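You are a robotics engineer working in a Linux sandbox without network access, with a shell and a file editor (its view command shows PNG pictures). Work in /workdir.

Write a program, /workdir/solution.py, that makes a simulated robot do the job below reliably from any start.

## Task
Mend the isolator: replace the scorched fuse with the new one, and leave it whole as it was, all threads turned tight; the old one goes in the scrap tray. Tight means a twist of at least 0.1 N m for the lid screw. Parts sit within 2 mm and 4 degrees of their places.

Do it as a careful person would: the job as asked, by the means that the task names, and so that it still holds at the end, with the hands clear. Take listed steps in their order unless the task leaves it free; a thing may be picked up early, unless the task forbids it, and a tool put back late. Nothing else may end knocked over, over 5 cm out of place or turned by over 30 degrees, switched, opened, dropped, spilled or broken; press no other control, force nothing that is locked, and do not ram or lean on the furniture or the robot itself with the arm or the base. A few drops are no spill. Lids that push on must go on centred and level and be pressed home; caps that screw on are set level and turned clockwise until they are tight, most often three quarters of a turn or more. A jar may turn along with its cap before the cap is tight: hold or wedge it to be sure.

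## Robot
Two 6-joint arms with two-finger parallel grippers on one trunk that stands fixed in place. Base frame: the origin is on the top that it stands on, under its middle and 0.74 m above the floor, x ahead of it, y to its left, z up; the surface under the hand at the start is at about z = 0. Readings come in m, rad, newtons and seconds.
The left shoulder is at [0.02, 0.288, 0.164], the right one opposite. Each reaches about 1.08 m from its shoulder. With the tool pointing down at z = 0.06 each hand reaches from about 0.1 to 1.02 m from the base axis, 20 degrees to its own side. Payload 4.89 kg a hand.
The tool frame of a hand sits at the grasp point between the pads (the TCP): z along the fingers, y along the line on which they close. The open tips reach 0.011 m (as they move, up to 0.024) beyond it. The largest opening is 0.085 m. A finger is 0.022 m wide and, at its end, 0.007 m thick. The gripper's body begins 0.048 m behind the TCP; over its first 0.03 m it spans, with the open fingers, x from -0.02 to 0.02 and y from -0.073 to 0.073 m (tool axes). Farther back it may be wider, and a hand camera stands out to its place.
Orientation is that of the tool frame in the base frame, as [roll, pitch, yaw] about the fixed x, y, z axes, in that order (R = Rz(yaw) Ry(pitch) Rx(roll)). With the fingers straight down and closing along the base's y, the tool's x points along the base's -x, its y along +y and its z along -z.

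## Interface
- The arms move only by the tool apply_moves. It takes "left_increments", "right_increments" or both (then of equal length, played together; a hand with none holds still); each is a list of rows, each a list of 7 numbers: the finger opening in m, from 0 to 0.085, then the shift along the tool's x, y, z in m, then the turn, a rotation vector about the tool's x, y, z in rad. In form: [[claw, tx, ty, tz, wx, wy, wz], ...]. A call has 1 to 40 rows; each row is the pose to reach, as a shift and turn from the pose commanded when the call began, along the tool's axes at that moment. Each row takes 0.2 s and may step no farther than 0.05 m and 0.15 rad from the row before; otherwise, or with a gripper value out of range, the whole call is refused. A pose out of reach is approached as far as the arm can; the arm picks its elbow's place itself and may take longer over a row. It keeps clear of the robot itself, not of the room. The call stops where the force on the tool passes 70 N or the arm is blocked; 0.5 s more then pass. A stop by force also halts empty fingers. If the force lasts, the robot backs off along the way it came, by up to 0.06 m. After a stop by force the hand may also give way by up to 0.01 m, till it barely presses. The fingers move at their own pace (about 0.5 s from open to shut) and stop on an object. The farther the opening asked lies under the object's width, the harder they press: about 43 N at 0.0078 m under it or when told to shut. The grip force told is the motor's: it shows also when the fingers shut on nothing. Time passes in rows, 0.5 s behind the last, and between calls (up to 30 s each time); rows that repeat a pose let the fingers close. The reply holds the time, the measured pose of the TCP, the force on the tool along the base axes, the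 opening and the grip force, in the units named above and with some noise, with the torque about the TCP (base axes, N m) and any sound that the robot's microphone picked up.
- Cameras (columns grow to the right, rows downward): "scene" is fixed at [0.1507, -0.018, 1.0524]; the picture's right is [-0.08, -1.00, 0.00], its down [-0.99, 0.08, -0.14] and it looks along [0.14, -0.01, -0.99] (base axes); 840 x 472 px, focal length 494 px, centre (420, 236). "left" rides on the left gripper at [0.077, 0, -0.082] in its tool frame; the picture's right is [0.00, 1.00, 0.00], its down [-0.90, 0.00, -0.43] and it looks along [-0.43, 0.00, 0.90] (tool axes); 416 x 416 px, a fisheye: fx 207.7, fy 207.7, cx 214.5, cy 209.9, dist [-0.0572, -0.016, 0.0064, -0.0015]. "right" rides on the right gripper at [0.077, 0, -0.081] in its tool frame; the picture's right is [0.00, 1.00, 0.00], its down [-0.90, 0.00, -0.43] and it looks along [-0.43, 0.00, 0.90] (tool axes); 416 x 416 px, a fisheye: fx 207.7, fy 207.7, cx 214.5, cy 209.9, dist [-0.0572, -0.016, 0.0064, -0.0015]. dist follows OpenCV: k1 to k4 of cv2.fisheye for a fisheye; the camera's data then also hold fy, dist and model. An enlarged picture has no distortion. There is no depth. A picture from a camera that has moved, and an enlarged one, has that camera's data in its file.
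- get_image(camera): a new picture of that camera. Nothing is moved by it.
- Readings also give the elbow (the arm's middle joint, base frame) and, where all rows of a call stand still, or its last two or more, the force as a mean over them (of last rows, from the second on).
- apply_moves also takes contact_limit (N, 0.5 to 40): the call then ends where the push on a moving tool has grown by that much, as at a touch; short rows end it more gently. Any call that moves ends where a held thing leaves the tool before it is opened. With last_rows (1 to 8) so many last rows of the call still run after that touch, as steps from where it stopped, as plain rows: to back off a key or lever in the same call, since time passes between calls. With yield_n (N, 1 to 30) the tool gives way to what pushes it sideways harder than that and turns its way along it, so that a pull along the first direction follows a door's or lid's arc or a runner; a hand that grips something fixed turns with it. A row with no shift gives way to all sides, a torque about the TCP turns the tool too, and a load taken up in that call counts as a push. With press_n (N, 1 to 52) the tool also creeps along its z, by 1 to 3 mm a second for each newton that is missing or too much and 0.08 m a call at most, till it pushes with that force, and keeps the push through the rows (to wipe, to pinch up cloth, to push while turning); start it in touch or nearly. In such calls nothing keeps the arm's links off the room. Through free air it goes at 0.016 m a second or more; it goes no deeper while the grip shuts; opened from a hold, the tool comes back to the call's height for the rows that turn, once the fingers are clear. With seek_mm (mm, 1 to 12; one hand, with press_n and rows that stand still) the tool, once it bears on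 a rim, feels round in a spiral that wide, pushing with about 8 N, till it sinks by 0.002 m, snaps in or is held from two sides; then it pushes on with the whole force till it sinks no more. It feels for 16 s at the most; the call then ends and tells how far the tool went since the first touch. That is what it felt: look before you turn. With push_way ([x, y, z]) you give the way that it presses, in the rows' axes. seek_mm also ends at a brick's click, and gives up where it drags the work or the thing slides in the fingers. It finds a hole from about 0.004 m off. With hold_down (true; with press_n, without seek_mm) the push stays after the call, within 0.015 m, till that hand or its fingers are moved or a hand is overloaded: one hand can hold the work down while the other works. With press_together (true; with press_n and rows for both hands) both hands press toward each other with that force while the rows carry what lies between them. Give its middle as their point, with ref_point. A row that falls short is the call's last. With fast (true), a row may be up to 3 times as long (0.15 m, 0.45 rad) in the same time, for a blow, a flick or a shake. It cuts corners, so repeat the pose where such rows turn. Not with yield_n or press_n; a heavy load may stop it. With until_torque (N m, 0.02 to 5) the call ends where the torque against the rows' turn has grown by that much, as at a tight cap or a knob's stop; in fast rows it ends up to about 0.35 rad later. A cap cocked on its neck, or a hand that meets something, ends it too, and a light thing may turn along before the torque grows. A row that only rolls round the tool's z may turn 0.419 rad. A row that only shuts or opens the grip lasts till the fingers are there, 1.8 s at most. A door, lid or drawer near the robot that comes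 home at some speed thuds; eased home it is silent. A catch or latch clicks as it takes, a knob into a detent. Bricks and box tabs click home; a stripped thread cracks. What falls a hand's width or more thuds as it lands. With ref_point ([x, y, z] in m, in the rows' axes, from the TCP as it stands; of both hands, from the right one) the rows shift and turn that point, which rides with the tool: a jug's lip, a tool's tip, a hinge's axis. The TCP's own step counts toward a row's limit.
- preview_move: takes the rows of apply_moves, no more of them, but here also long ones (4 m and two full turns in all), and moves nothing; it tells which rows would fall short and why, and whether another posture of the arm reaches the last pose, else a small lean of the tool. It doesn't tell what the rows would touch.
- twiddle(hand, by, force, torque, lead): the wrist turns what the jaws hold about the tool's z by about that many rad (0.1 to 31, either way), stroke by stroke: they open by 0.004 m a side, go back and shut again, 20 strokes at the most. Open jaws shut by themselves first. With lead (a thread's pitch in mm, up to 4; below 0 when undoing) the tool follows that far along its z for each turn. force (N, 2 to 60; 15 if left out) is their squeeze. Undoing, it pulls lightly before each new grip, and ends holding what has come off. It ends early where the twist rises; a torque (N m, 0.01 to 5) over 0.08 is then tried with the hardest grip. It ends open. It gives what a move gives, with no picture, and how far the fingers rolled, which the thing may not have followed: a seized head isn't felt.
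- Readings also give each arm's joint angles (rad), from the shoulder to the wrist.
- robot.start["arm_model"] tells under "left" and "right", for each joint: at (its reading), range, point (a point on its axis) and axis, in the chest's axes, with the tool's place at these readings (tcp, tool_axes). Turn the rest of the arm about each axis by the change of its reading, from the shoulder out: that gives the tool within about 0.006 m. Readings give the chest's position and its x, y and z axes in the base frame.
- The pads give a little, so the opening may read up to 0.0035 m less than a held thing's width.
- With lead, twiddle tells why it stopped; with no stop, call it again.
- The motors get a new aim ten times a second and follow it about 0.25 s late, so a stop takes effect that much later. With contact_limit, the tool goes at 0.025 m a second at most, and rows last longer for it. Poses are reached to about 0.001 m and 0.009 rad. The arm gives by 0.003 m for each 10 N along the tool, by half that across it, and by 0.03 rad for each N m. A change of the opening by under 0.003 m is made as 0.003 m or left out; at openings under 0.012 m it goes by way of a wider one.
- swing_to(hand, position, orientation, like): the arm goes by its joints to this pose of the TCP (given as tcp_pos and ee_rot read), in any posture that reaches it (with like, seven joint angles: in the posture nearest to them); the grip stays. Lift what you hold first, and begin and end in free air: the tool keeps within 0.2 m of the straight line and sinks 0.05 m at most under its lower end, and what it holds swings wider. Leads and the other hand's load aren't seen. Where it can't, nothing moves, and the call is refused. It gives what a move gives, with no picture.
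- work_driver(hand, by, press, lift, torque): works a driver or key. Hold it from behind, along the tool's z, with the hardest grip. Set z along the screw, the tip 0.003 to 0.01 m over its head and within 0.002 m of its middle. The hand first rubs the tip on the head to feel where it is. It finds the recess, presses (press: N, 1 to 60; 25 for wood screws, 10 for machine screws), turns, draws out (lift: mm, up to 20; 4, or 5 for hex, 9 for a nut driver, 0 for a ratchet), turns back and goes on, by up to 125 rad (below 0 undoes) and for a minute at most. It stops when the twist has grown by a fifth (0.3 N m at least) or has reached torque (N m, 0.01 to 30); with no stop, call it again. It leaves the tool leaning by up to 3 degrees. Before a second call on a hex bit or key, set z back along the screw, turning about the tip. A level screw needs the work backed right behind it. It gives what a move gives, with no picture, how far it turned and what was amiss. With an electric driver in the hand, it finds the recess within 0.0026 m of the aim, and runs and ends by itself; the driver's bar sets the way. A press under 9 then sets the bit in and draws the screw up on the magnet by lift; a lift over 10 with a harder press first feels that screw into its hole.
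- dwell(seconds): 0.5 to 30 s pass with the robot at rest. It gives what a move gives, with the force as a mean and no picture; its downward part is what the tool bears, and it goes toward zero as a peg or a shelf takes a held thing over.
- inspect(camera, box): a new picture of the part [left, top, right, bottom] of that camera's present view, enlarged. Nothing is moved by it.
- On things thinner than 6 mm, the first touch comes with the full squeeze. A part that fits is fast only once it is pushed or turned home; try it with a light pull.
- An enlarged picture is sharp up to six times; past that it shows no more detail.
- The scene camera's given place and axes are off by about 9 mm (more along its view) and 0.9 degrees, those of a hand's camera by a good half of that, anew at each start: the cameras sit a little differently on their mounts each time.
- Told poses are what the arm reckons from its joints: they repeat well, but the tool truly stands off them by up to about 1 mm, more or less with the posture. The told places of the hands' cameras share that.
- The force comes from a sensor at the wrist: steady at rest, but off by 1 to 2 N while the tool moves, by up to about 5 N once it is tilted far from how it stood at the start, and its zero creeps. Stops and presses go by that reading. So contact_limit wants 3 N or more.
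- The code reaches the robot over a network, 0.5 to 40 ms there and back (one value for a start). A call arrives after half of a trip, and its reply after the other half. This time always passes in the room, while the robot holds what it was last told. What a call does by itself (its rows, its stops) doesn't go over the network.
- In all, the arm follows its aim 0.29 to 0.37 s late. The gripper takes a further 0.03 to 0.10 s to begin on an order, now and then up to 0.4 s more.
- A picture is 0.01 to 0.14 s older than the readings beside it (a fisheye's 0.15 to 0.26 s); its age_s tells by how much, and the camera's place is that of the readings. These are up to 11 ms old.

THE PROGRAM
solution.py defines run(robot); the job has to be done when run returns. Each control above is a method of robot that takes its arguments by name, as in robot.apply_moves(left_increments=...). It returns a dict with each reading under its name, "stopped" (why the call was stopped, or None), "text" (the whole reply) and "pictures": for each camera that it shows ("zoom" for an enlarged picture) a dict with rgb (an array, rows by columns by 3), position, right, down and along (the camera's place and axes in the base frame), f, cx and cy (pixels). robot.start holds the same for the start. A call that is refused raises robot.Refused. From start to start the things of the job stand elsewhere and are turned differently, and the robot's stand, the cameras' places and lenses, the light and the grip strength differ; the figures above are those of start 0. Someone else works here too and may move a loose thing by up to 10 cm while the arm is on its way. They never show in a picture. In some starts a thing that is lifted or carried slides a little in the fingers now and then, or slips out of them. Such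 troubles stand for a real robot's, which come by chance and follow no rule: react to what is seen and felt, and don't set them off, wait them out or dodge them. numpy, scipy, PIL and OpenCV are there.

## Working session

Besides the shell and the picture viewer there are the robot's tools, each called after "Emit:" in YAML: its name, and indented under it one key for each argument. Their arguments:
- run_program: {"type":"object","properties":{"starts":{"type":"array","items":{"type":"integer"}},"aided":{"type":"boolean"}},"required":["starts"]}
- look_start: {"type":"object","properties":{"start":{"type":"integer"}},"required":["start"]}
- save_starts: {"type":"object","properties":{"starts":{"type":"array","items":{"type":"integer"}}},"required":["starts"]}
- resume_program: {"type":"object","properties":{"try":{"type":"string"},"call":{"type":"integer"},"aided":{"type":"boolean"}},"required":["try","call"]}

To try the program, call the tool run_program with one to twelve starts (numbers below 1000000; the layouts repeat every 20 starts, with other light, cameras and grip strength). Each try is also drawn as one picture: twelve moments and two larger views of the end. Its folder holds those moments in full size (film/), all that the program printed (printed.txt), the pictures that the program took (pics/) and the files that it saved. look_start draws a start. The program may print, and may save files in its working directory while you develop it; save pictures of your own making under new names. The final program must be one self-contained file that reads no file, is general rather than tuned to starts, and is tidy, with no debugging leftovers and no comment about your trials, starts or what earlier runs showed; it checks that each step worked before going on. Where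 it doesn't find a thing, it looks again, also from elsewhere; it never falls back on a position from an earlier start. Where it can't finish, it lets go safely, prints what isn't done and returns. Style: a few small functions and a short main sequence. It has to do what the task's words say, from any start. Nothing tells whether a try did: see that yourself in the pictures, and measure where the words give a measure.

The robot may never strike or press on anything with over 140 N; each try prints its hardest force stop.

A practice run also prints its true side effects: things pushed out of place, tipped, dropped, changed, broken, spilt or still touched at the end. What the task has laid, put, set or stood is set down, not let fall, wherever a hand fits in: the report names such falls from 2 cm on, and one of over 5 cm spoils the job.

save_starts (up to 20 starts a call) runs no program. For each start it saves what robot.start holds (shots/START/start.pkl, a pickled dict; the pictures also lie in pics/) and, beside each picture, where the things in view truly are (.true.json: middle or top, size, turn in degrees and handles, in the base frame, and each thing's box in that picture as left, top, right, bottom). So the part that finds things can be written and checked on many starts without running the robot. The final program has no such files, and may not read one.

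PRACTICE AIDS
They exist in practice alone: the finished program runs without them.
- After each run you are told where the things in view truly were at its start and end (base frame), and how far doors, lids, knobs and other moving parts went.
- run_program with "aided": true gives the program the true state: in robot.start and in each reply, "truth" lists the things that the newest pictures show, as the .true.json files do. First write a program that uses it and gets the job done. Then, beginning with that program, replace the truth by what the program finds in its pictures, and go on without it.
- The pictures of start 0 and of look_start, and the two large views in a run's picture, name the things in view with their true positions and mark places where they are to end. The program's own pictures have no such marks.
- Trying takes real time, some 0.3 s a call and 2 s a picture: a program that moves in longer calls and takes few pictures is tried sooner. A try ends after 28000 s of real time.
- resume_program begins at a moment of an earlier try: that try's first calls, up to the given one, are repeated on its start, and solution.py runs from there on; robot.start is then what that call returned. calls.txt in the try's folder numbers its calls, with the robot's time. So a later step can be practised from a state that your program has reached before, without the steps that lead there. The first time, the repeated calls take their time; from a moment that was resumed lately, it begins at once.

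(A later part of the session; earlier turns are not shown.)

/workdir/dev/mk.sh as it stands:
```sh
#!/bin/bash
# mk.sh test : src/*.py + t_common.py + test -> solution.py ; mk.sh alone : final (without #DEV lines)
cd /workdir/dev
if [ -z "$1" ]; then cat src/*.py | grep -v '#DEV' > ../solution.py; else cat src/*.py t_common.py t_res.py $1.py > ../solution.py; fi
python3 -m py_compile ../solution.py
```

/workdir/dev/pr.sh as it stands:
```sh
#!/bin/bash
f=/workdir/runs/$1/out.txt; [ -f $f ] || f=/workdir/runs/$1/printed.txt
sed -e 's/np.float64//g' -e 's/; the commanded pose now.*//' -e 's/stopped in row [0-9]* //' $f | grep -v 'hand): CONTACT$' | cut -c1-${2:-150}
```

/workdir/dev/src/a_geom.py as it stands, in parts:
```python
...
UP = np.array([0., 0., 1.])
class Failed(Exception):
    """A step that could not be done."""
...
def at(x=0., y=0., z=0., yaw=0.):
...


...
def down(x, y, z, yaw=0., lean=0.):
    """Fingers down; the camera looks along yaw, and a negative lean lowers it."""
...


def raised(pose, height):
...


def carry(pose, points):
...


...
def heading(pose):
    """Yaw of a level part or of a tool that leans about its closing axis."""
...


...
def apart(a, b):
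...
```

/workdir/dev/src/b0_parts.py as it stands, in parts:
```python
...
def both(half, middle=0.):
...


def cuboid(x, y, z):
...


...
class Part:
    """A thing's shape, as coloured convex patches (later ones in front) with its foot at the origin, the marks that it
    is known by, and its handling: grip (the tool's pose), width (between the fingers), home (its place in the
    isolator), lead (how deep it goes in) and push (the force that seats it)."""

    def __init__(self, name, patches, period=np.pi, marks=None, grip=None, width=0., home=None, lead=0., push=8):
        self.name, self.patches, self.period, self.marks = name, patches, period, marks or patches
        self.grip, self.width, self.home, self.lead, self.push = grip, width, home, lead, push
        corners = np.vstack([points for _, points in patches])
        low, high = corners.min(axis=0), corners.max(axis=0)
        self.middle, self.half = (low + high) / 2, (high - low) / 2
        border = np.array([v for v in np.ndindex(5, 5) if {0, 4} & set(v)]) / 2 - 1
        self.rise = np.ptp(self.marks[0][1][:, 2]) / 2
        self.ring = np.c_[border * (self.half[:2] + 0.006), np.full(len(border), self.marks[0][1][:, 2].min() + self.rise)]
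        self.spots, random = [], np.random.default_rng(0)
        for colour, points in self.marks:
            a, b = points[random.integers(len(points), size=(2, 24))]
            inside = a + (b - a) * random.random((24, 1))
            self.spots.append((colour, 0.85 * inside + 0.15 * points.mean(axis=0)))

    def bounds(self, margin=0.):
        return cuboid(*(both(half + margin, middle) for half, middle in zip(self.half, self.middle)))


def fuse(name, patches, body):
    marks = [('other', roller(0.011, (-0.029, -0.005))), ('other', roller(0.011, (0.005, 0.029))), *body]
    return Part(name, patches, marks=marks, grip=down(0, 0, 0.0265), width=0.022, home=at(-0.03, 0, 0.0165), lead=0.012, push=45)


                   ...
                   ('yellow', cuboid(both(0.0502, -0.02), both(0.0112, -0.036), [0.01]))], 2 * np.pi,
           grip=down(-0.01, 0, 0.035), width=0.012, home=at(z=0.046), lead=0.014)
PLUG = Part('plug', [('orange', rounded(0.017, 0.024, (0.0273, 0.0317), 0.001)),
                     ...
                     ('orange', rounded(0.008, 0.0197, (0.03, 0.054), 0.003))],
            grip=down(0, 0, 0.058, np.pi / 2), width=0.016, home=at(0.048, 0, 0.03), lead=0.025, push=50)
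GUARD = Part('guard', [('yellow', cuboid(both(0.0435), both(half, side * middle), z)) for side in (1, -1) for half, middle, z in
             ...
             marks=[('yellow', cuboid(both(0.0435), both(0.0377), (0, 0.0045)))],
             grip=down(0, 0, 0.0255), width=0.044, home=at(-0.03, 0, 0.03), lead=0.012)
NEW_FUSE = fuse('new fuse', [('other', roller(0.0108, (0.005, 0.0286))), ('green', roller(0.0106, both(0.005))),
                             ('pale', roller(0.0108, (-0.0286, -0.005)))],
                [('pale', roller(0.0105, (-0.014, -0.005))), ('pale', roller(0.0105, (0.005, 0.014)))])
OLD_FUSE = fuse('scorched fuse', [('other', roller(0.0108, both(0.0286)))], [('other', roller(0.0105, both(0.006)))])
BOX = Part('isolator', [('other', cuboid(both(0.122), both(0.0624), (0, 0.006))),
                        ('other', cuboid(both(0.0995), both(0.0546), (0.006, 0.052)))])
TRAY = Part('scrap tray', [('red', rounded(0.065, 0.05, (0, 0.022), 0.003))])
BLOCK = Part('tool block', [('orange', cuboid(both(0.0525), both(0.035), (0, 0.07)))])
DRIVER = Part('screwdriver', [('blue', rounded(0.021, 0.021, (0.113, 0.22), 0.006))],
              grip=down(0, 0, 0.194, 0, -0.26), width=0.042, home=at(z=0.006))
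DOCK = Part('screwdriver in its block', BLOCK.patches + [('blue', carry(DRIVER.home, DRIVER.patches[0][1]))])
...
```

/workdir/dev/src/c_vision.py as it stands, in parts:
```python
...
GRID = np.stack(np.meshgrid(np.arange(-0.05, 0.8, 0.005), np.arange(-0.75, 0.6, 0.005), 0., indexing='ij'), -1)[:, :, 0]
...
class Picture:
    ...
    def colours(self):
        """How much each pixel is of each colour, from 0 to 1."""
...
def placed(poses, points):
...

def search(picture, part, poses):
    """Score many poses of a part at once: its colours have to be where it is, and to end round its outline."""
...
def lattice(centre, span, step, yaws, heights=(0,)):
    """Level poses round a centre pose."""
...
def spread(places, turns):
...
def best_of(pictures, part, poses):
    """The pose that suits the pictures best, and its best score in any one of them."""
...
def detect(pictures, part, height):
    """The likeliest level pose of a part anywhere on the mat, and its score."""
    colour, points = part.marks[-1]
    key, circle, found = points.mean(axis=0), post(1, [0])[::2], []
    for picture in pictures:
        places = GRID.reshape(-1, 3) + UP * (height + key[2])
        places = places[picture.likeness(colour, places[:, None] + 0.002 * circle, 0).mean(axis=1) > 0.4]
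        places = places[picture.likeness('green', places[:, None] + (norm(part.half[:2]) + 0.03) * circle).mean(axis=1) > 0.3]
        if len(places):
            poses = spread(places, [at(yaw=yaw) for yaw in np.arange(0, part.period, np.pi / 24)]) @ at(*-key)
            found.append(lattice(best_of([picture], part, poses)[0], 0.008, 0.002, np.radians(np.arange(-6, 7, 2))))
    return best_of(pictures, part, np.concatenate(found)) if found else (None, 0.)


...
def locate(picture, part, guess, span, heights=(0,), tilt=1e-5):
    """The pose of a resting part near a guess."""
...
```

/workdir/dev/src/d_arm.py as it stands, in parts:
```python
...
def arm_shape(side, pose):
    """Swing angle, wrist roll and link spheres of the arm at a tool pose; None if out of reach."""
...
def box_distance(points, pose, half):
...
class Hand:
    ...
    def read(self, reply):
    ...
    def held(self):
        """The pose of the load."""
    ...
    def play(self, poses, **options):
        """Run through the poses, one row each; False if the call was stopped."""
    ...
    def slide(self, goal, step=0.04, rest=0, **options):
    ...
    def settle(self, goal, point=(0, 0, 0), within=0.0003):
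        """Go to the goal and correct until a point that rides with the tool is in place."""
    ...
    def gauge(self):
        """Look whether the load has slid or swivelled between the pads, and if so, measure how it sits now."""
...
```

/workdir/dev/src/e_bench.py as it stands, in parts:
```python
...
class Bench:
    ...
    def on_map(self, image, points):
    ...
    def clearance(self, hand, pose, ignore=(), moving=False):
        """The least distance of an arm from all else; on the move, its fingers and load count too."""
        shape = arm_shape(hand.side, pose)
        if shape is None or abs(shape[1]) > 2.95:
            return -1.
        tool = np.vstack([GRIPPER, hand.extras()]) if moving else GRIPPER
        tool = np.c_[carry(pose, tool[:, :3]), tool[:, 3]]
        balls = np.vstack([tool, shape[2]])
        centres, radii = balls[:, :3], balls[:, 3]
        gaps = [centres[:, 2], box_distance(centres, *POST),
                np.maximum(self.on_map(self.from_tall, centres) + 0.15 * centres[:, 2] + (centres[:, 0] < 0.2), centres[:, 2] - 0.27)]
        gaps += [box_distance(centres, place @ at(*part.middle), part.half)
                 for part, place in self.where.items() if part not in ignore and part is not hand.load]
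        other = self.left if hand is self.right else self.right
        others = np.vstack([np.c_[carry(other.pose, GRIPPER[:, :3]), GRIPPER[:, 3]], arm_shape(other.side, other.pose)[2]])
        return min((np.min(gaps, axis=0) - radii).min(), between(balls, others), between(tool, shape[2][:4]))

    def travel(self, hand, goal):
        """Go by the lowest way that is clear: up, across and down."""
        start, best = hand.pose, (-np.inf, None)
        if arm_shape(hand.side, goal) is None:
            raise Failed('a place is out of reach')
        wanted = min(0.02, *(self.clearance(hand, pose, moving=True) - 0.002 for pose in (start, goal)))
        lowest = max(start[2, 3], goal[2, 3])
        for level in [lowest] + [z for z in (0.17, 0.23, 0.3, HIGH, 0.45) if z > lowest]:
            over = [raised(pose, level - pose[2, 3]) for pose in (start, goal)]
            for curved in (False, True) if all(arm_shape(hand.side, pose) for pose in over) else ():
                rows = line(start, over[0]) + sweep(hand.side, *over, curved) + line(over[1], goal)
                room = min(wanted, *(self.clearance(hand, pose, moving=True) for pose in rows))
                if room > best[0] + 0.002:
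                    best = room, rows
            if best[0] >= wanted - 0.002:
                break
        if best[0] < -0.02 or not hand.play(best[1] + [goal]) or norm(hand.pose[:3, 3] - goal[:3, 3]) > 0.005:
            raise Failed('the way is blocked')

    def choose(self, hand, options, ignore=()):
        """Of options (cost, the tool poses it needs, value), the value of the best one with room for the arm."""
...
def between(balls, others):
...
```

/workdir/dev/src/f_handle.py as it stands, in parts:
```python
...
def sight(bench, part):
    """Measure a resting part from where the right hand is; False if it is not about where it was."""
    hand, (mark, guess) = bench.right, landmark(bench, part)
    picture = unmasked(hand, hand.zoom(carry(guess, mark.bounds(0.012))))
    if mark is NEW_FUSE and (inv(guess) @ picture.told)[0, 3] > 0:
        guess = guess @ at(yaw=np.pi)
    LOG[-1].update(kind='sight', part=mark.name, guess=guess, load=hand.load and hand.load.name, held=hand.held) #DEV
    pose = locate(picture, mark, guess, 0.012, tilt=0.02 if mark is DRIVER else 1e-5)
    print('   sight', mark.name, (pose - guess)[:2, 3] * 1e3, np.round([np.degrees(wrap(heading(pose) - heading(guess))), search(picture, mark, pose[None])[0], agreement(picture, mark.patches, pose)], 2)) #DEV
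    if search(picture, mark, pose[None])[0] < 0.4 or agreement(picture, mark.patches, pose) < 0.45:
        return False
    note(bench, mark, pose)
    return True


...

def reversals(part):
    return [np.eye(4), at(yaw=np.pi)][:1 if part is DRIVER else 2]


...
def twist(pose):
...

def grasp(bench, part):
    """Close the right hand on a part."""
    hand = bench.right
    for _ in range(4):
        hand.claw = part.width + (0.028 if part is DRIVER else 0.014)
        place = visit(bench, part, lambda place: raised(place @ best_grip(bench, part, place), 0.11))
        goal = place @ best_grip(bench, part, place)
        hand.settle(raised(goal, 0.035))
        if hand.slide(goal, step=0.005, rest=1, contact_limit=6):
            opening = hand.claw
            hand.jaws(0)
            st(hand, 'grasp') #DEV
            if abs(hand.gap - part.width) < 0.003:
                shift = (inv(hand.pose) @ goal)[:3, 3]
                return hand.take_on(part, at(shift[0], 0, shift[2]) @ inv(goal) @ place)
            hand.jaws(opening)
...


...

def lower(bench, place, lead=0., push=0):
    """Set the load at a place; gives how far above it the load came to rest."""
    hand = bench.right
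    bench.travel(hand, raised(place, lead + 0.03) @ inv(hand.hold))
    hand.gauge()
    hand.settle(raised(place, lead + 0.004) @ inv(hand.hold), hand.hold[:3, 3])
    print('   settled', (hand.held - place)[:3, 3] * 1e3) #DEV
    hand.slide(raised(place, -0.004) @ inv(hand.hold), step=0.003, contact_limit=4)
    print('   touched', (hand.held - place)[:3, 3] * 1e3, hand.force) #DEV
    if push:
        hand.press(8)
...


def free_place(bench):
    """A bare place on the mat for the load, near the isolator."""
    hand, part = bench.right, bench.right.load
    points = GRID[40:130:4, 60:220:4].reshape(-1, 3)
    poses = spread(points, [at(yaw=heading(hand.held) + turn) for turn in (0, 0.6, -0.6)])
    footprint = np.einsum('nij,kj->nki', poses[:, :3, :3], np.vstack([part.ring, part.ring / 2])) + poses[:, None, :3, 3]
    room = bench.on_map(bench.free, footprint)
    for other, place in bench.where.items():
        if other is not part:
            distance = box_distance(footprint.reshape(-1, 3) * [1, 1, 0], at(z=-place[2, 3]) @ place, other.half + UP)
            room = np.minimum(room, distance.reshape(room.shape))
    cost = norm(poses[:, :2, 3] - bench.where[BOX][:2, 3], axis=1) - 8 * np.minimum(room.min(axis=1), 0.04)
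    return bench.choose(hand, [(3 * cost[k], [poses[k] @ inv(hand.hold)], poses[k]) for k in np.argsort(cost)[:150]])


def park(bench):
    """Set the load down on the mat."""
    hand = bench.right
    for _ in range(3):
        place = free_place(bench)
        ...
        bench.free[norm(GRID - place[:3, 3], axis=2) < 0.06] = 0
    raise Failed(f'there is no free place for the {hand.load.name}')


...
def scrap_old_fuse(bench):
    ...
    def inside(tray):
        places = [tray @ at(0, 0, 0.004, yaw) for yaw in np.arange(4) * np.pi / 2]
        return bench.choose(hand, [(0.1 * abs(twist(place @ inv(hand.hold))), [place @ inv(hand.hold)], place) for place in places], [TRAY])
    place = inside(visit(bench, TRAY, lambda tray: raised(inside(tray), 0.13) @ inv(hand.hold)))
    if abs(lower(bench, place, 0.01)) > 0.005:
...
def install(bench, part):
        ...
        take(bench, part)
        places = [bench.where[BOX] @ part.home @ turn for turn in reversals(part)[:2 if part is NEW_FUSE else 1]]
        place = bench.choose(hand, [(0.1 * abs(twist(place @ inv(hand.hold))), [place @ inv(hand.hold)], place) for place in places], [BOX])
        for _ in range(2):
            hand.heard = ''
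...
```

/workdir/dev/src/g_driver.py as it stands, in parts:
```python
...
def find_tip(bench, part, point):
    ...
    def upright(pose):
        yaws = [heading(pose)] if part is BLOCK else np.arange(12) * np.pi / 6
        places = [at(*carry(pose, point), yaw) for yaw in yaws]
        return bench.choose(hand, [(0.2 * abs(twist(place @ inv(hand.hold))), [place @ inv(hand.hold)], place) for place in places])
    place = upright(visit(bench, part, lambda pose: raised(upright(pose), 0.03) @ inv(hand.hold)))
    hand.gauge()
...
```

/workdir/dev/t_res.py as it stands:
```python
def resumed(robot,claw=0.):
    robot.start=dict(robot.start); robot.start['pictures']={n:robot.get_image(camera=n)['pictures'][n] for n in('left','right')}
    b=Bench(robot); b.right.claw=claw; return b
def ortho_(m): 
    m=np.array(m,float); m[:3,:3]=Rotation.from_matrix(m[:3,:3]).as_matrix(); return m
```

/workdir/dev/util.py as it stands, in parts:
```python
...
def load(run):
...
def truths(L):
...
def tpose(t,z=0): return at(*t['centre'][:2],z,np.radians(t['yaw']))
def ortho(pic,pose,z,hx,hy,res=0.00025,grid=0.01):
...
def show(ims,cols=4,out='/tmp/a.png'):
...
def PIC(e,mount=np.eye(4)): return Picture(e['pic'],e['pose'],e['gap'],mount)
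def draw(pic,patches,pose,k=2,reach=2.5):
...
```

```bash
cd /workdir/dev; ./pr.sh 029_start4 400 | sed -e 's/right hand would fall short/SHORT/g' -e "s/the arm would meet the robot's body/BODY/g" | cut -c1-210
```

```text
dict_keys(['stopped', 'text', 'every row is in reach', 'truth', 'pictures'])
0 0 -0.1 [(0.099), (0.099)] [-0.27 -0.99] every row is in reach SAME
0 0 -0.26 [(0.099), (0.099)] [-0.17 -1.07] every row is in reach SAME
0 0 -0.45 [(0.099), (0.099)] [-0.06 -1.16] every row is in reach SAME
0 0 -0.65 [(0.099), (0.099)] [ 0.06 -1.26] every row is in reach SAME
0 0 -0.85 [(0.099), (0.099)] [ 0.16 -1.34] every row is in reach SAME
1 0 -0.1 [(-0.069), (-0.089)] [-1.06 -0.77] SHORT: row 2, 3, 4, 5 (row 2: BODY; short by 0.021 m and 0.0 rad; no clear posture reaches the last pose from here; it does with the tool turned by [0.07, 0.244, -0.0
1 0 -0.26 [(0.003), (0.002)] [-0.77 -1.04] SHORT: row 2, 3, 4, 5 (row 2: BODY; short by 0.013 m and 0.0 rad; no clear posture reaches the last pose from here; it does with the tool turned by [0.07, 0.244, -0.07
1 0 -0.45 [(0.092), (0.069)] [-0.46 -1.35] every row is in reach SAME
1 0 -0.65 [(0.099), (0.091)] [-0.2  -1.65] every row is in reach SAME
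1 0 -0.85 [(0.099), (0.099)] [-0.02 -1.93] every row is in reach SAME
4 0 -0.1 [(-0.049), (-0.072)] [-1.42 -0.13] SHORT: row 2, 3, 4, 5 (row 2: BODY; short by 0.027 m and 0.0 rad; no clear posture reaches the last pose from here; it does with the tool turned by [0.0, 0.262, -0.03
4 0 -0.26 [-1.0, -1.0] None SHORT: row 2, 3, 4, 5 (row 2: BODY; short by 0.044 m and 0.0 rad; no clear posture reaches the last pose from here; it does with the tool turned by [0.0, 0.244, -0.07] rad about the 
4 0 -0.45 [-1.0, -1.0] None SHORT: row 2, 3, 4, 5 (row 2: BODY; short by 0.044 m and 0.0 rad; no clear posture reaches the last pose from here; it does with the tool turned by [0.0, 0.244, -0.122] rad about the
4 0 -0.65 [(0.034), (0.019)] [-0.67 -0.77] every row is in reach SAME
4 0 -0.85 [(0.099), (0.049)] [-0.33 -1.07] every row is in reach SAME
10 0 -0.1 [(-0.042), (-0.05)] [-0.92 -0.98] SHORT: row 3, 4, 5 (row 3: BODY; short by 0.026 m and 0.0 rad; no clear posture reaches the last pose from here; it does with the tool turned by [0.087, 0.244, -0.035
10 0 -0.26 [(0.034), (0.034)] [-0.67 -1.22] every row is in reach SAME
10 0 -0.45 [(0.099), (0.097)] [-0.41 -1.48] every row is in reach SAME
10 0 -0.65 [(0.099), (0.099)] [-0.19 -1.75] every row is in reach SAME
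10 0 -0.85 [(0.099), (0.099)] [-0.03 -2.01] every row is in reach SAME
12 0 -0.1 [(0.024), (0.026)] [-0.7  -1.29] SHORT: row 5 (row 5: BODY; short by 0.041 m and 0.0 rad; no clear posture reaches the last pose from here; it does with the tool turned by [0.105, 0.244, -0.035] rad a
12 0 -0.26 [(0.092), (0.077)] [-0.46 -1.53] every row is in reach SAME
12 0 -0.45 [(0.099), (0.098)] [-0.23 -1.78] every row is in reach SAME
12 0 -0.65 [(0.099), (0.099)] [-0.05 -2.03] every row is in reach SAME
12 0 -0.85 [(0.099), (0.099)] [ 0.08 -2.26] every row is in reach SAME
16 0 -0.1 [(-0.076), (-0.088)] [-1.05 -0.85] SHORT: row 2, 3, 4, 5 (row 2: BODY; short by 0.033 m and 0.0 rad; no clear posture reaches the last pose from here; it does with the tool turned by [0.087, 0.244, -0
16 0 -0.26 [(0.017), (0.014)] [-0.73 -1.16] SHORT: row 2, 3, 4, 5 (row 2: BODY; short by 0.007 m and 0.0 rad; no clear posture reaches the last pose from here; it does with the tool turned by [0.087, 0.244, -0.
16 0 -0.45 [(0.099), (0.072)] [-0.4  -1.49] every row is in reach SAME
16 0 -0.65 [(0.099), (0.092)] [-0.15 -1.8 ] every row is in reach SAME
16 0 -0.85 [(0.099), (0.099)] [ 0.02 -2.08] every row is in reach SAME
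19 0 -0.1 [(-0.002), (-0.003)] [-0.78 -1.28] SHORT: row 5 (row 5: BODY; short by 0.031 m and 0.0 rad; no clear posture reaches the last pose from here; it does with the tool turned by [0.122, 0.227, -0.035] rad
19 0 -0.26 [(0.067), (0.066)] [-0.56 -1.5 ] every row is in reach SAME
19 0 -0.45 [(0.099), (0.099)] [-0.34 -1.74] every row is in reach SAME
19 0 -0.65 [(0.099), (0.099)] [-0.16 -1.98] every row is in reach SAME
19 0 -0.85 [(0.099), (0.099)] [-0.03 -2.21] every row is in reach SAME
0 3 -0.1 [(0.099), (0.099)] [-0.38  2.27] every row is in reach SAME
0 3 -0.26 [(0.099), (0.099)] [-0.46  2.36] every row is in reach SAME
0 3 -0.45 [(0.099), (0.099)] [-0.53  2.47] every row is in reach SAME
0 3 -0.65 [(0.099), (0.099)] [-0.6   2.59] every row is in reach SAME
0 3 -0.85 [(0.099), (0.099)] [-0.65  2.71] every row is in reach SAME
1 3 -0.1 [(-0.03), (-0.054)] [-1.34  2.65] SHORT: row 3, 4, 5 (row 3: BODY; short by 0.012 m and 0.0 rad; no clear posture reaches the last pose from here; it does with the tool turned by [-0.14, 0.227, 0.017] 
1 3 -0.26 [(-0.025), (-0.048)] [-1.48  2.8 ] SHORT: row 4, 5 (row 4: BODY; short by 0.02 m and 0.0 rad; no clear posture reaches the last pose from here; it does with the tool turned by [-0.14, 0.227, 0.052] ra
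1 3 -0.45 [(-0.002), (-0.02)] [-1.58  2.91] SHORT: row 4, 5 (row 4: BODY; short by 0.029 m and 0.0 rad; no clear posture reaches the last pose from here; it does with the tool turned by [-0.279, 0.419, 0.157] r
1 3 -0.65 [-1.0, -1.0] [-1.64  2.98] SHORT: row 4, 5 (row 4: BODY; short by 0.04 m and 0.0 rad; no clear posture reaches the last pose from here; it does with the tool turned by [-0.279, 0.384, 0.227] rad about
1 3 -0.85 [-1.0, -1.0] [-1.67  3.03] SHORT: row 3, 4, 5 (row 3: BODY; short by 0.014 m and 0.0 rad; no clear posture reaches the last pose from here; it does with the tool turned by [0.087, 0.332, 0.401] rad ab
4 3 -0.1 [-1.0, -1.0] [-1.47  3.06] every row is in reach SAME
4 3 -0.26 [-1.0, -1.0] [-1.49  3.08] every row is in reach SAME
4 3 -0.45 [-1.0, -1.0] [-1.5   3.09] SHORT: row 2, 3, 4, 5 (row 2: joint 6 at its end (1 is at the shoulder); short by 0.007 m and 0.0 rad; another posture of the arm reaches the last pose) SAME
4 3 -0.65 [-1.0, -1.0] [-1.51  3.11] SHORT: row 2, 3, 4, 5 (row 2: joint 6 at its end (1 is at the shoulder); short by 0.014 m and 0.0 rad; no clear posture reaches the last pose from here; it does with the too
4 3 -0.85 [-1.0, -1.0] [-1.52  3.12] SHORT: row 2, 3, 4, 5 (row 2: joint 6 at its end (1 is at the shoulder); short by 0.022 m and 0.0 rad; no clear posture reaches the last pose from here; it does with the too
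10 3 -0.1 [(-0.054), (-0.072)] [-1.2   2.44] SHORT: row 3, 4, 5 (row 3: BODY; short by 0.016 m and 0.0 rad; no clear posture reaches the last pose from here; it does with the tool turned by [-0.122, 0.227, 0.01
10 3 -0.26 [(-0.009), (-0.029)] [-1.37  2.62] SHORT: row 4, 5 (row 4: BODY; short by 0.008 m and 0.0 rad; no clear posture reaches the last pose from here; it does with the tool turned by [-0.122, 0.227, 0.052]
10 3 -0.45 [(0.005), (-0.011)] [-1.5   2.78] SHORT: row 4, 5 (row 4: BODY; short by 0.019 m and 0.0 rad; no clear posture reaches the last pose from here; it does with the tool turned by [-0.244, 0.436, 0.157] 
10 3 -0.65 [(0.033), (0.01)] [-1.59  2.89] SHORT: row 4, 5 (row 4: BODY; short by 0.033 m and 0.0 rad; no clear posture reaches the last pose from here; it does with the tool turned by [-0.262, 0.401, 0.227] ra
10 3 -0.85 [-1.0, -1.0] [-1.64  2.96] SHORT: row 3, 4, 5 (row 3: BODY; short by 0.01 m and 0.0 rad; no clear posture reaches the last pose from here; it does with the tool turned by [-0.279, 0.349, 0.279] rad a
12 3 -0.1 [(-0.057), (-0.076)] [-1.04  2.19] SHORT: row 3, 4, 5 (row 3: BODY; short by 0.024 m and 0.0 rad; no clear posture reaches the last pose from here; it does with the tool turned by [-0.244, 0.105, 0.0]
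12 3 -0.26 [(-0.034), (-0.041)] [-1.28  2.45] SHORT: row 3, 4, 5 (row 3: BODY; short by 0.025 m and 0.0 rad; no clear posture reaches the last pose from here; it does with the tool turned by [-0.105, 0.244, 0.0
12 3 -0.45 [(-0.023), (-0.045)] [-1.5   2.69] SHORT: row 4, 5 (row 4: BODY; short by 0.036 m and 0.0 rad; no clear posture reaches the last pose from here; it does with the tool turned by [-0.209, 0.454, 0.157]
12 3 -0.65 [(-0.003), (-0.019)] [-1.63  2.85] SHORT: row 3, 4, 5 (row 3: BODY; short by 0.015 m and 0.0 rad; no clear posture reaches the last pose from here; it does with the tool turned by [-0.227, 0.419, 0.2
12 3 -0.85 [-1.0, -1.0] [-1.71  2.95] SHORT: row 3, 4, 5 (row 3: BODY; short by 0.023 m and 0.0 rad; no clear posture reaches the last pose from here) SAME
16 3 -0.1 [(-0.049), (-0.074)] [-1.42  2.66] SHORT: row 2, 3, 4, 5 (row 2: BODY; short by 0.027 m and 0.0 rad; no clear posture reaches the last pose from here; it does with the tool turned by [-0.489, 0.175, 0
16 3 -0.26 [(-0.043), (-0.065)] [-1.6   2.84] SHORT: row 4, 5 (row 4: BODY; short by 0.032 m and 0.0 rad; no clear posture reaches the last pose from here; it does with the tool turned by [-0.227, 0.454, 0.087]
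16 3 -0.45 [-1.0, -1.0] [-1.7   2.96] SHORT: row 4, 5 (row 4: BODY; short by 0.042 m and 0.0 rad; no clear posture reaches the last pose from here; it does with the tool turned by [-0.244, 0.436, 0.157] rad abo
16 3 -0.65 [-1.0, -1.0] [-1.76  3.02] SHORT: row 3, 4, 5 (row 3: BODY; short by 0.015 m and 0.0 rad; no clear posture reaches the last pose from here) SAME
16 3 -0.85 [-1.0, -1.0] [-1.78  3.06] SHORT: row 3, 4, 5 (row 3: BODY; short by 0.024 m and 0.0 rad; no clear posture reaches the last pose from here) SAME
19 3 -0.1 [(-0.047), (-0.064)] [-1.08  2.16] every row is in reach SAME
19 3 -0.26 [(-0.021), (-0.031)] [-1.3  2.4] SHORT: row 5 (row 5: BODY; short by 0.039 m and 0.0 rad; no clear posture reaches the last pose from here; it does with the tool turned by [-0.087, 0.244, 0.052] rad 
19 3 -0.45 [(-0.008), (-0.027)] [-1.49  2.62] SHORT: row 4, 5 (row 4: BODY; short by 0.019 m and 0.0 rad; no clear posture reaches the last pose from here; it does with the tool turned by [-0.087, 0.227, 0.087]
19 3 -0.65 [(0.012), (-0.003)] [-1.62  2.79] SHORT: row 4, 5 (row 4: BODY; short by 0.039 m and 0.0 rad; no clear posture reaches the last pose from here; it does with the tool turned by [-0.192, 0.436, 0.227] 
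19 3 -0.85 [(0.045), (-0.012)] [-1.71  2.9 ] SHORT: row 3, 4, 5 (row 3: BODY; short by 0.015 m and 0.0 rad; no clear posture reaches the last pose from here; it does with the tool turned by [-0.209, 0.384, 0.27
```

```bash
cd /workdir/dev; cat > v2.py <<'E'
exec(open('util.py').read())
import sys
L=load(sys.argv[1]); last={}
for i,e in enumerate(L):
    for t in e.get('truth') or []:
        if any(k in t['name'] for k in ('screw ','bar','shaft','lid screw')) and 'stand' not in t['name']: continue
        c=np.r_[t['centre'],t.get('yaw',0)/2000] if 'centre' in t else None
        if c is None: continue
        if t['name'] in last and np.abs(c-last[t['name']]).max()>0.0025 and (len(sys.argv)<3 or any(k in t['name'] for k in sys.argv[2].split(','))): print(i,e['tag'][:20],'|',t['name'],last[t['name']][:3],'->',c[:3],t.get('yaw'),t.get('tilt'),'hand',e['pose'][:3,3])
        last[t['name']]=c
E
python3 v2.py 028_start2 leaflet,fuse; cat > v3.py <<'E'
exec(open('util.py').read())
ims=[]
for r in ('028_start3','028_start5','028_start6'):
    L=load(r); n=0
    for i,e in enumerate(L):
        if e.get('kind')=='sight' and e['part']=='isolator' and n<(2 if r!='028_start6' else 4):
            p=PIC(e,e['mount']); n+=1
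            if n==1 or r!='028_start3':
                im=draw(p,BOX.patches,e['guess'],k=1); ims.append(im)
                if len(ims)<8: ims.append(np.uint8(255*np.dstack([p.colours['pale'],p.colours['green'],p.colours['dark']])))
show(ims[:10],5)
E
python3 v3.py
```

```text
31 take the lid off | new fuse [ 0.354 -0.157  0.011] -> [ 0.354 -0.143  0.011] 90.0 6 hand [ 0.3501 -0.137   0.0754]
32 take the lid off | leaflet [ 0.541 -0.096  0.133] -> [ 0.544 -0.096  0.133] -101.0 0 hand [ 0.3701 -0.1296  0.0768]
```

View /tmp/a.png

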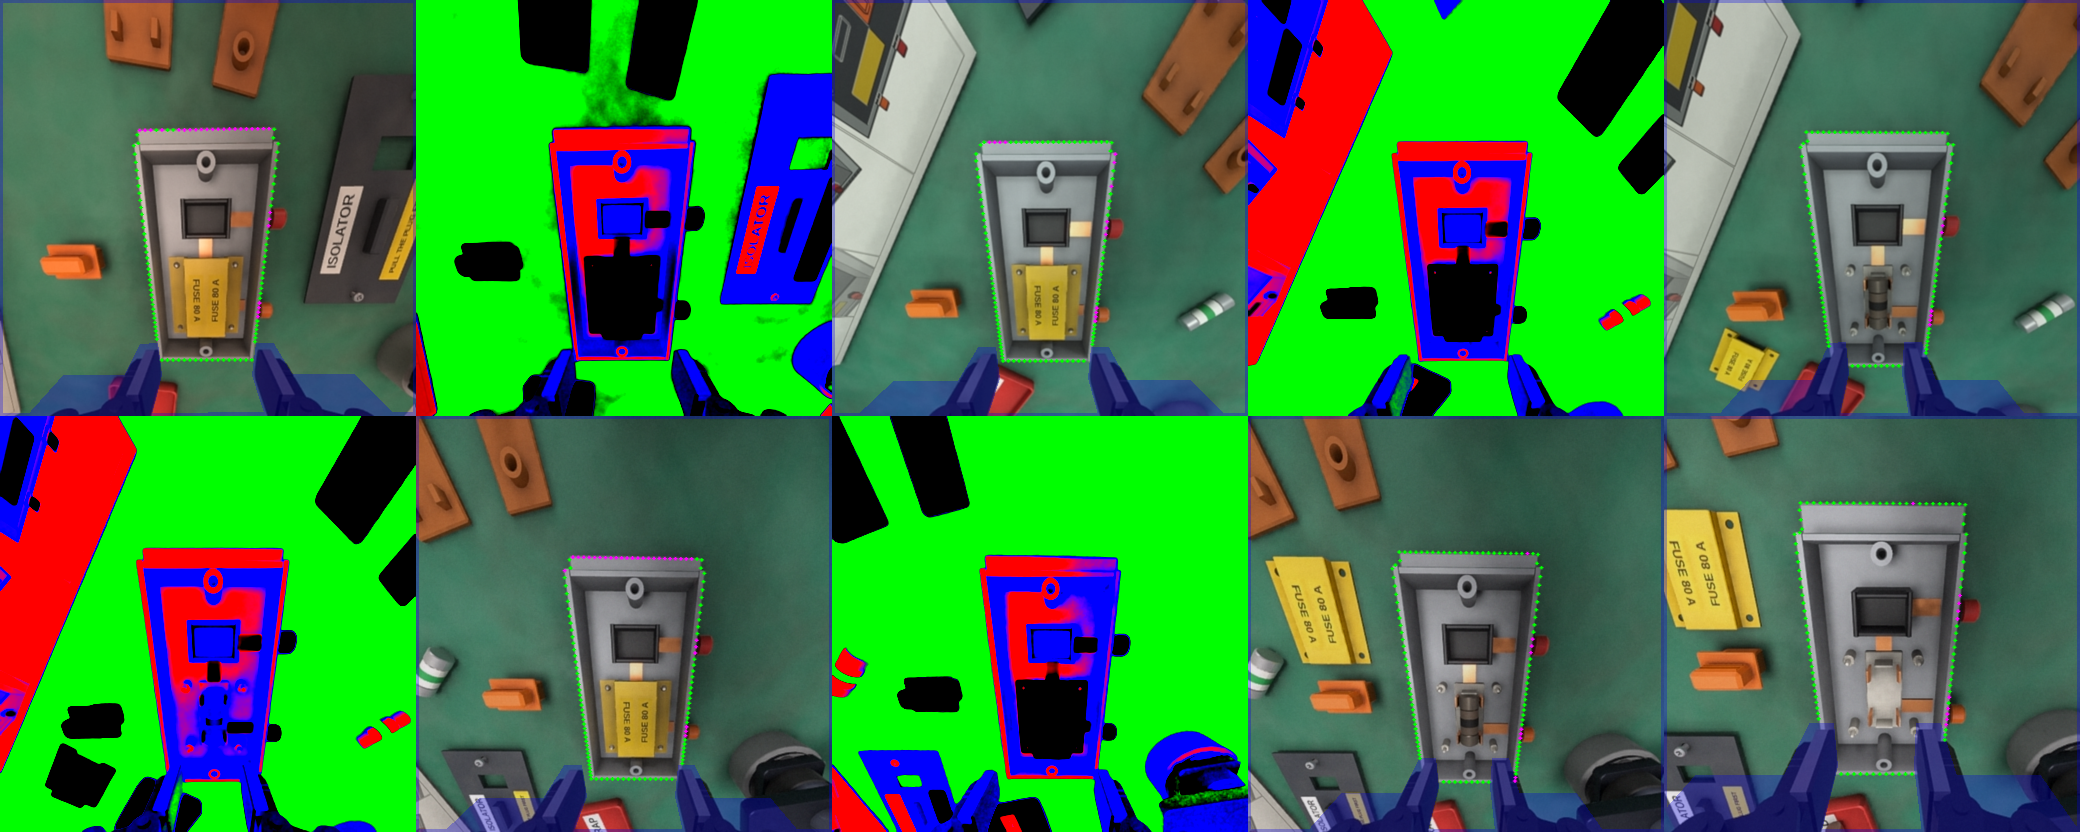

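```bash
cd /workdir/dev; python3 - <<'E'
p='src/b0_parts.py'; s=open(p).read()
s=s.replace("its handling: grip (the tool's pose), width","its handling: grips (poses of the tool), width")
s=s.replace("marks=None, grip=None,","marks=None, grips=(),").replace("self.grip, self.width, self.home, self.lead, self.push = grip,","self.grips, self.width, self.home, self.lead, self.push = grips,")
s=s.replace('''def fuse(name''','''def both_ways(pose):
    return [pose, at(yaw=np.pi) @ pose]


def fuse(name''')
s=s.replace("grip=down(0, 0, 0.0265)","grips=both_ways(down(0, 0, 0.0265))").replace("grip=down(-0.01, 0, 0.035)","grips=both_ways(down(-0.01, 0, 0.035))")
s=s.replace("grip=down(0, 0, 0.058, np.pi / 2)","grips=both_ways(down(0, 0, 0.058, np.pi / 2))").replace("grip=down(0, 0, 0.0255)","grips=both_ways(down(0, 0, 0.0255))")
s=s.replace("grip=down(0, 0, 0.194, 0, -0.26), width","grips=[down(0, 0, 0.186, 0, -lean) @ at(z=-0.008) for lean in (0.26, 0.45, 0.6, 0.75)], width")
s=s.replace('''                        ('other', cuboid(both(0.0995), both(0.0546), (0.006, 0.052)))])
''','''                        ('other', cuboid(both(0.0995), both(0.0546), (0.006, 0.052)))],
           marks=[('other', cuboid(both(0.0995), both(0.0546), (0, 0.052))),
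                  ('pale', cuboid(both(0.009, 0.112), both(0.06), [0.006])),
                  ('pale', cuboid(both(0.009, -0.112), both(0.06), [0.006])),
                  ('dark', cuboid(both(0.012, 0.048), both(0.02), [0.04]))])
''')
open(p,'w').write(s)

p='src/e_bench.py'; s=open(p).read()
s=s.replace("between(tool, shape[2][:4]))","between(tool, shape[2][:4]) - 0.025)")
s=s.replace('''        if best[0] < -0.02 or not hand.play(best[1] + [goal]) or norm(hand.pose[:3, 3] - goal[:3, 3]) > 0.005:
            raise Failed('the way is blocked')
''','''        if best[0] < -0.02 or not hand.play(best[1] + [goal]):
            raise Failed('the way is blocked')
        if norm(hand.pose[:3, 3] - goal[:3, 3]) > 0.003:
            print('!! short', (hand.pose - goal)[:3, 3] * 1e3) #DEV
            hand.slide(goal, rest=2, contact_limit=10)
        if norm(hand.pose[:3, 3] - goal[:3, 3]) > 0.005:
            raise Failed('the arm does not get there')
''')
s=s.replace('''        if best[0] < -0.02 or not''','''        if best[0] < 0.005: print('!! tight', round(best[0], 3), round(wanted, 3), goal[:3, 3]) #DEV
        if best[0] < -0.02 or not''')
open(p,'w').write(s)

p='src/f_handle.py'; s=open(p).read()
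i=s.index("def reversals"); j=s.index("def grasp(")
s=s[:i]+'''def strain(pose):
    """How far from an easy posture a pose of the right hand is."""
    shape = arm_shape(1, pose)
    return 0.1 * abs(shape[1] if shape else np.pi) + 0.5 * (1 + pose[2, 2])


def best_grip(bench, part, place):
    """The grip that leaves the arm room here and in the isolator, with the camera away from the left hand."""
    places = [place, raised(place, 0.1)] + ([bench.where[BOX] @ part.home] if part.lead else [])
    return bench.choose(bench.right, [(strain(place @ grip) + 0.3 * (place @ grip)[1, 0] * (part is OLD_FUSE),
                                       [each @ grip for each in places], grip) for grip in part.grips], [part])


def best_place(bench, places, ignore=()):
    """Of places for the load, the one that suits the arm best."""
    tool = inv(bench.right.hold)
    return bench.choose(bench.right, [(strain(place @ tool), [place @ tool], place) for place in places], ignore)


'''+s[j:]
s=s.replace("search(picture, mark, pose[None])[0] < 0.4","search(picture, mark, pose[None])[0] < 0.25")
s=s.replace('''        places = [tray @ at(0, 0, 0.004, yaw) for yaw in np.arange(4) * np.pi / 2]
        return bench.choose(hand, [(0.1 * abs(twist(place @ inv(hand.hold))), [place @ inv(hand.hold)], place) for place in places], [TRAY])
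''','''        return best_place(bench, [tray @ at(0, 0, 0.004, yaw) for yaw in np.arange(4) * np.pi / 2], [TRAY])
''')
s=s.replace('''        places = [bench.where[BOX] @ part.home @ turn for turn in reversals(part)[:2 if part is NEW_FUSE else 1]]
        place = bench.choose(hand, [(0.1 * abs(twist(place @ inv(hand.hold))), [place @ inv(hand.hold)], place) for place in places], [BOX])
''','''        place = bench.where[BOX] @ part.home
        if part is NEW_FUSE:
            place = best_place(bench, [place, place @ at(yaw=np.pi)], [BOX])
''')
i=s.index("def free_place"); j=s.index("def park")
s=s[:i]+'''def free_place(bench):
    """A bare place on the mat for the load, near the isolator."""
    hand, part = bench.right, bench.right.load
    free = bench.free
    for other, place in bench.where.items():
        if other is not part:
            ground = GRID.reshape(-1, 3) + UP * place[2, 3]
            free = np.minimum(free, box_distance(ground, place, other.half + UP).reshape(free.shape))
    poses = spread(GRID[36:136:4, 12:228:4].reshape(-1, 3), [at(yaw=heading(hand.held) + turn) for turn in (0, 0.6, -0.6)])
    footprint = np.array([(x, y, 0) for x in np.linspace(-1, 1, 13) for y in np.linspace(-1, 1, 7)]) * part.half
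    room = bench.on_map(np.float32(free), placed(poses, footprint)).min(axis=1)
    cost = 2 * norm(poses[:, :2, 3] - bench.where[BOX][:2, 3], axis=1) - 25 * np.minimum(room, 0.045)
    options = [(cost[k], [poses[k] @ inv(hand.hold)], poses[k]) for k in np.argsort(cost) if room[k] > 0.02]
    if not options:
        raise Failed(f'there is no free place for the {part.name}')
    return bench.choose(hand, options[:600:2])


'''+s[j:]
s=s.replace('''def lower(bench, place, lead=0., push=0):
    """Set the load at a place; gives how far above it the load came to rest."""
    hand = bench.right
    bench.travel(hand, raised(place, lead + 0.03) @ inv(hand.hold))
    hand.gauge()
    hand.settle(raised(place, lead + 0.004) @ inv(hand.hold), hand.hold[:3, 3])
    print('   settled', (hand.held - place)[:3, 3] * 1e3) #DEV
''','''def lower(bench, place, lead=0., push=0):
    """Set the load at a place; gives how far above it the load came to rest."""
    hand = bench.right
    bench.travel(hand, raised(place, lead + 0.05) @ inv(hand.hold))
    hand.gauge()
    if not hand.slide(raised(place, lead + 0.008) @ inv(hand.hold), step=0.005, contact_limit=5):
        return hand.held[2, 3] - place[2, 3]
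    hand.settle(raised(place, lead + 0.004) @ inv(hand.hold), hand.hold[:3, 3])
    print('   settled', (hand.held - place)[:3, 3] * 1e3) #DEV
''')
s=s.replace("    raise Failed(f'there is no free place for the {hand.load.name}')","    raise Failed(f'the {hand.load.name} could not be set down')")
open(p,'w').write(s)

p='src/g_driver.py'; s=open(p).read()
s=s.replace('''        places = [at(*carry(pose, point), yaw) for yaw in yaws]
        return bench.choose(hand, [(0.2 * abs(twist(place @ inv(hand.hold))), [place @ inv(hand.hold)], place) for place in places])
''','''        return best_place(bench, [at(*carry(pose, point), yaw) for yaw in yaws])
''')
open(p,'w').write(s)
E
grep -n "twist\|reversals\|\.grip\b" src/*.py; cat > v4.py <<'E'
exec(open('util.py').read())
import time
for r in ('028_start3','028_start5','028_start6','027_start0'):
    L=load(r); T=truths(L); box=tpose(T['isolator'])@at(0,0.0065); out=[]
    for i,e in enumerate(L):
        if e.get('kind')=='sight' and e['part']=='isolator' and apart(e['guess'],box)<0.01:
            p=PIC(e,e['mount']); out.append(round(float(search(p,BOX,e['guess'][None])[0]),2))
    print(r,out)
    W=[(i,e) for i,e in enumerate(L) if not e.get('kind') and e['tag'].startswith(('take the guard','put the sc'))]
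    for i,e in W[:4]:
        t=time.time(); pose,sc=detect([PIC(e,e['mount'])],BOX,0); print('  ',i,None if pose is None else ((inv(box)@pose)[:2,3],np.degrees(heading(inv(box)@pose)).round()),round(sc,2),round(time.time()-t,1))
E
sed -i "s/('other', cuboid(both(0.0995), both(0.0546), (0.006, 0.052)))\],/('other', cuboid(both(0.0995), both(0.0546), (0.006, 0.052)))], 2 * np.pi,/" src/b0_parts.py; python3 v4.py
```

```text
028_start3 [0.46]
   32 (array([-0.0017,  0.0037]), np.float64(-6.0)) 0.64 0.6
   34 (array([-0.0048, -0.0029]), np.float64(6.0)) 0.57 0.5
   36 (array([-0.0022, -0.0004]), np.float64(4.0)) 0.58 0.5
   38 (array([ 0.0025, -0.0074]), np.float64(-0.0)) 0.58 0.4
028_start5 [0.42, 0.49]
   35 (array([-0.0032,  0.0005]), np.float64(-4.0)) 0.6 0.5
   37 (array([0.1059, 0.0379]), np.float64(-124.0)) 0.49 0.6
   39 (array([0.169 , 0.2308]), np.float64(-40.0)) 0.56 0.5
   41 (array([0.1662, 0.2303]), np.float64(-38.0)) 0.63 0.6
028_start6 [0.5, 0.57, 0.46, 0.45, 0.4]
027_start0 [0.53, 0.59, 0.51, 0.52, 0.45]
```

```bash
cd /workdir/dev; cat > v5.py <<'E'
exec(open('util.py').read())
L=load('028_start6'); ims=[]
es=[e for e in L if e.get('kind')=='sight' and e['part']=='isolator']
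e=es[2]; p=PIC(e,e['mount']); g=locate(p,BOX,e['guess'],0.004)
ims+=[ortho(p,g,z,0.14,0.09,0.0004) for z in (0.008,0.04)]
L=load('028_start5'); T=truths(L); box=tpose(T['isolator'])@at(0,0.0065)
for i in (35,37):
    p=PIC(L[i],L[i]['mount']); ims.append(ortho(p,box,0.03,0.14,0.09,0.0004,0))
show(ims,2)
E
python3 v5.py
```

```text
(no output)
```

View /tmp/a.png

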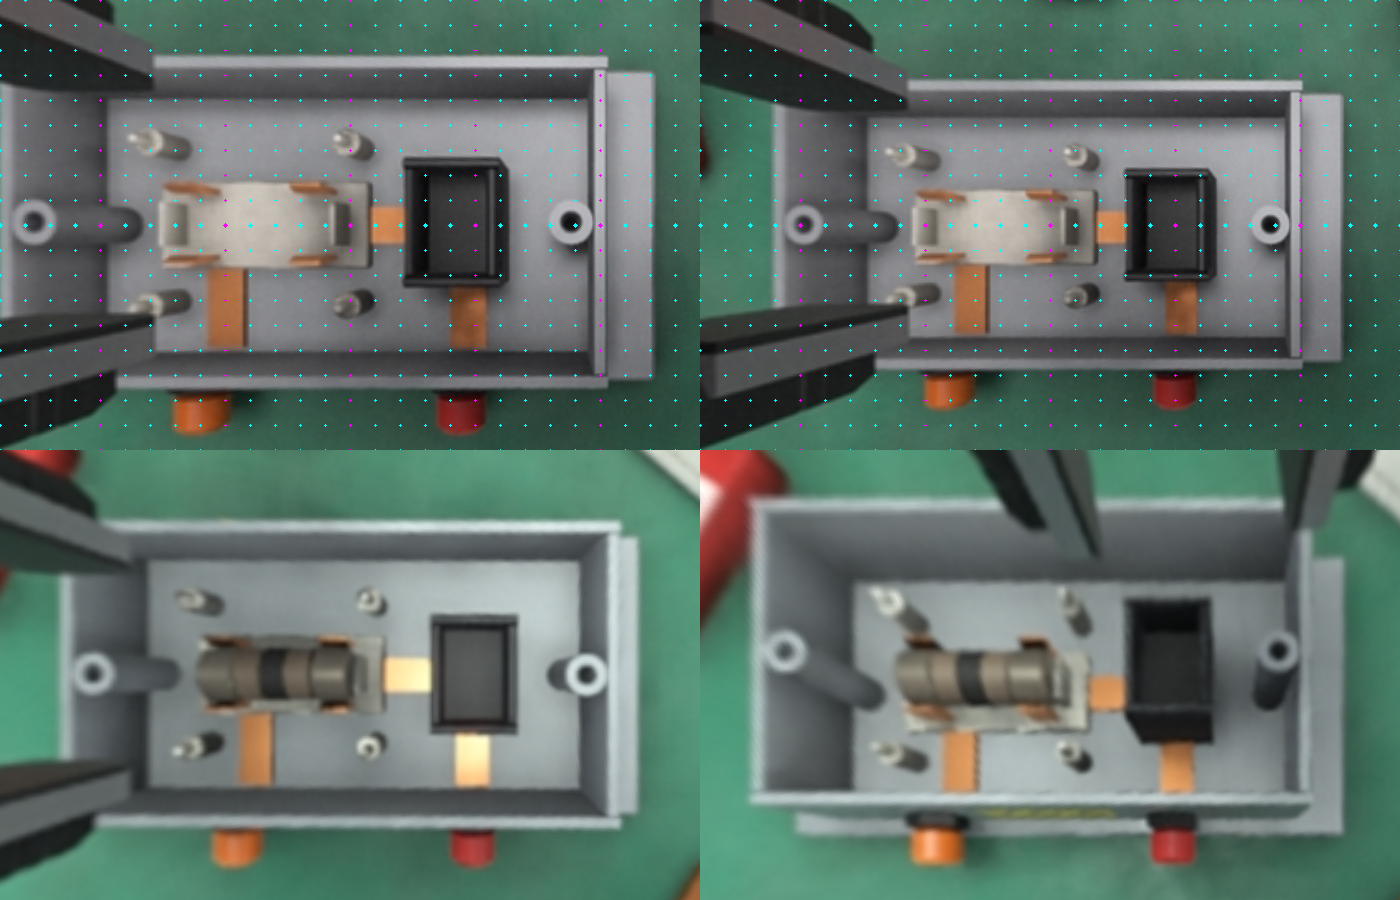

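```bash
cd /workdir/dev; python3 - <<'E'
p='src/b0_parts.py'; s=open(p).read()
i=s.index("                  ('pale', cuboid(both(0.009, 0.112)"); j=s.index("TRAY = ")
s=s[:i]+'''                  ('dark', cuboid(both(0.012, 0.048), both(0.02), [0.035])),
                  ('orange', cuboid(both(0.007, -0.046), both(0.005, -0.067), [0.033])),
                  ('red', cuboid(both(0.006, 0.048), both(0.005, -0.067), [0.033]))])
'''+s[j:]
open(p,'w').write(s)
E
python3 v4.py
```

```text
028_start3 [0.85]
   32 (array([0.0012, 0.0016]), np.float64(-2.0)) 0.85 0.1
   34 (array([0.0026, 0.0033]), np.float64(0.0)) 0.71 0.1
   36 (array([0.0081, 0.0002]), np.float64(-4.0)) 0.78 0.1
   38 (array([0.0081, 0.0002]), np.float64(-4.0)) 0.77 0.1
028_start5 [0.79, 0.7]
   35 (array([ 0.0062, -0.0011]), np.float64(-3.0)) 0.75 0.1
   37 (array([0.0252, 0.0106]), np.float64(-17.0)) 0.62 0.2
   39 None 0.0 0.0
   41 None 0.0 0.0
028_start6 [0.92, 0.86, 0.78, 0.76, 0.82]
027_start0 [0.93, 0.84, 0.74, 0.77, 0.88]
```

```bash
cd /workdir/dev; python3 - <<'E'
p='src/c_vision.py'; s=open(p).read()
s=s.replace('''            found.append(lattice(best_of([picture], part, poses)[0], 0.008, 0.002, np.radians(np.arange(-6, 7, 2))))
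''','''            poses = lattice(best_of([picture], part, poses)[0], 0.02, 0.005, np.radians(np.arange(-16, 17, 4)))
            found.append(lattice(best_of([picture], part, poses)[0], 0.006, 0.002, np.radians(np.arange(-4, 5, 2))))
''')
open(p,'w').write(s)
E
python3 v4.py | grep -A4 start5; ./mk.sh t5
```

```text
028_start5 [0.79, 0.7]
   35 (array([-0.001 , -0.0011]), np.float64(1.0)) 0.74 0.1
   37 (array([0.0252, 0.0106]), np.float64(-17.0)) 0.62 0.2
   39 None 0.0 0.0
   41 None 0.0 0.0
```

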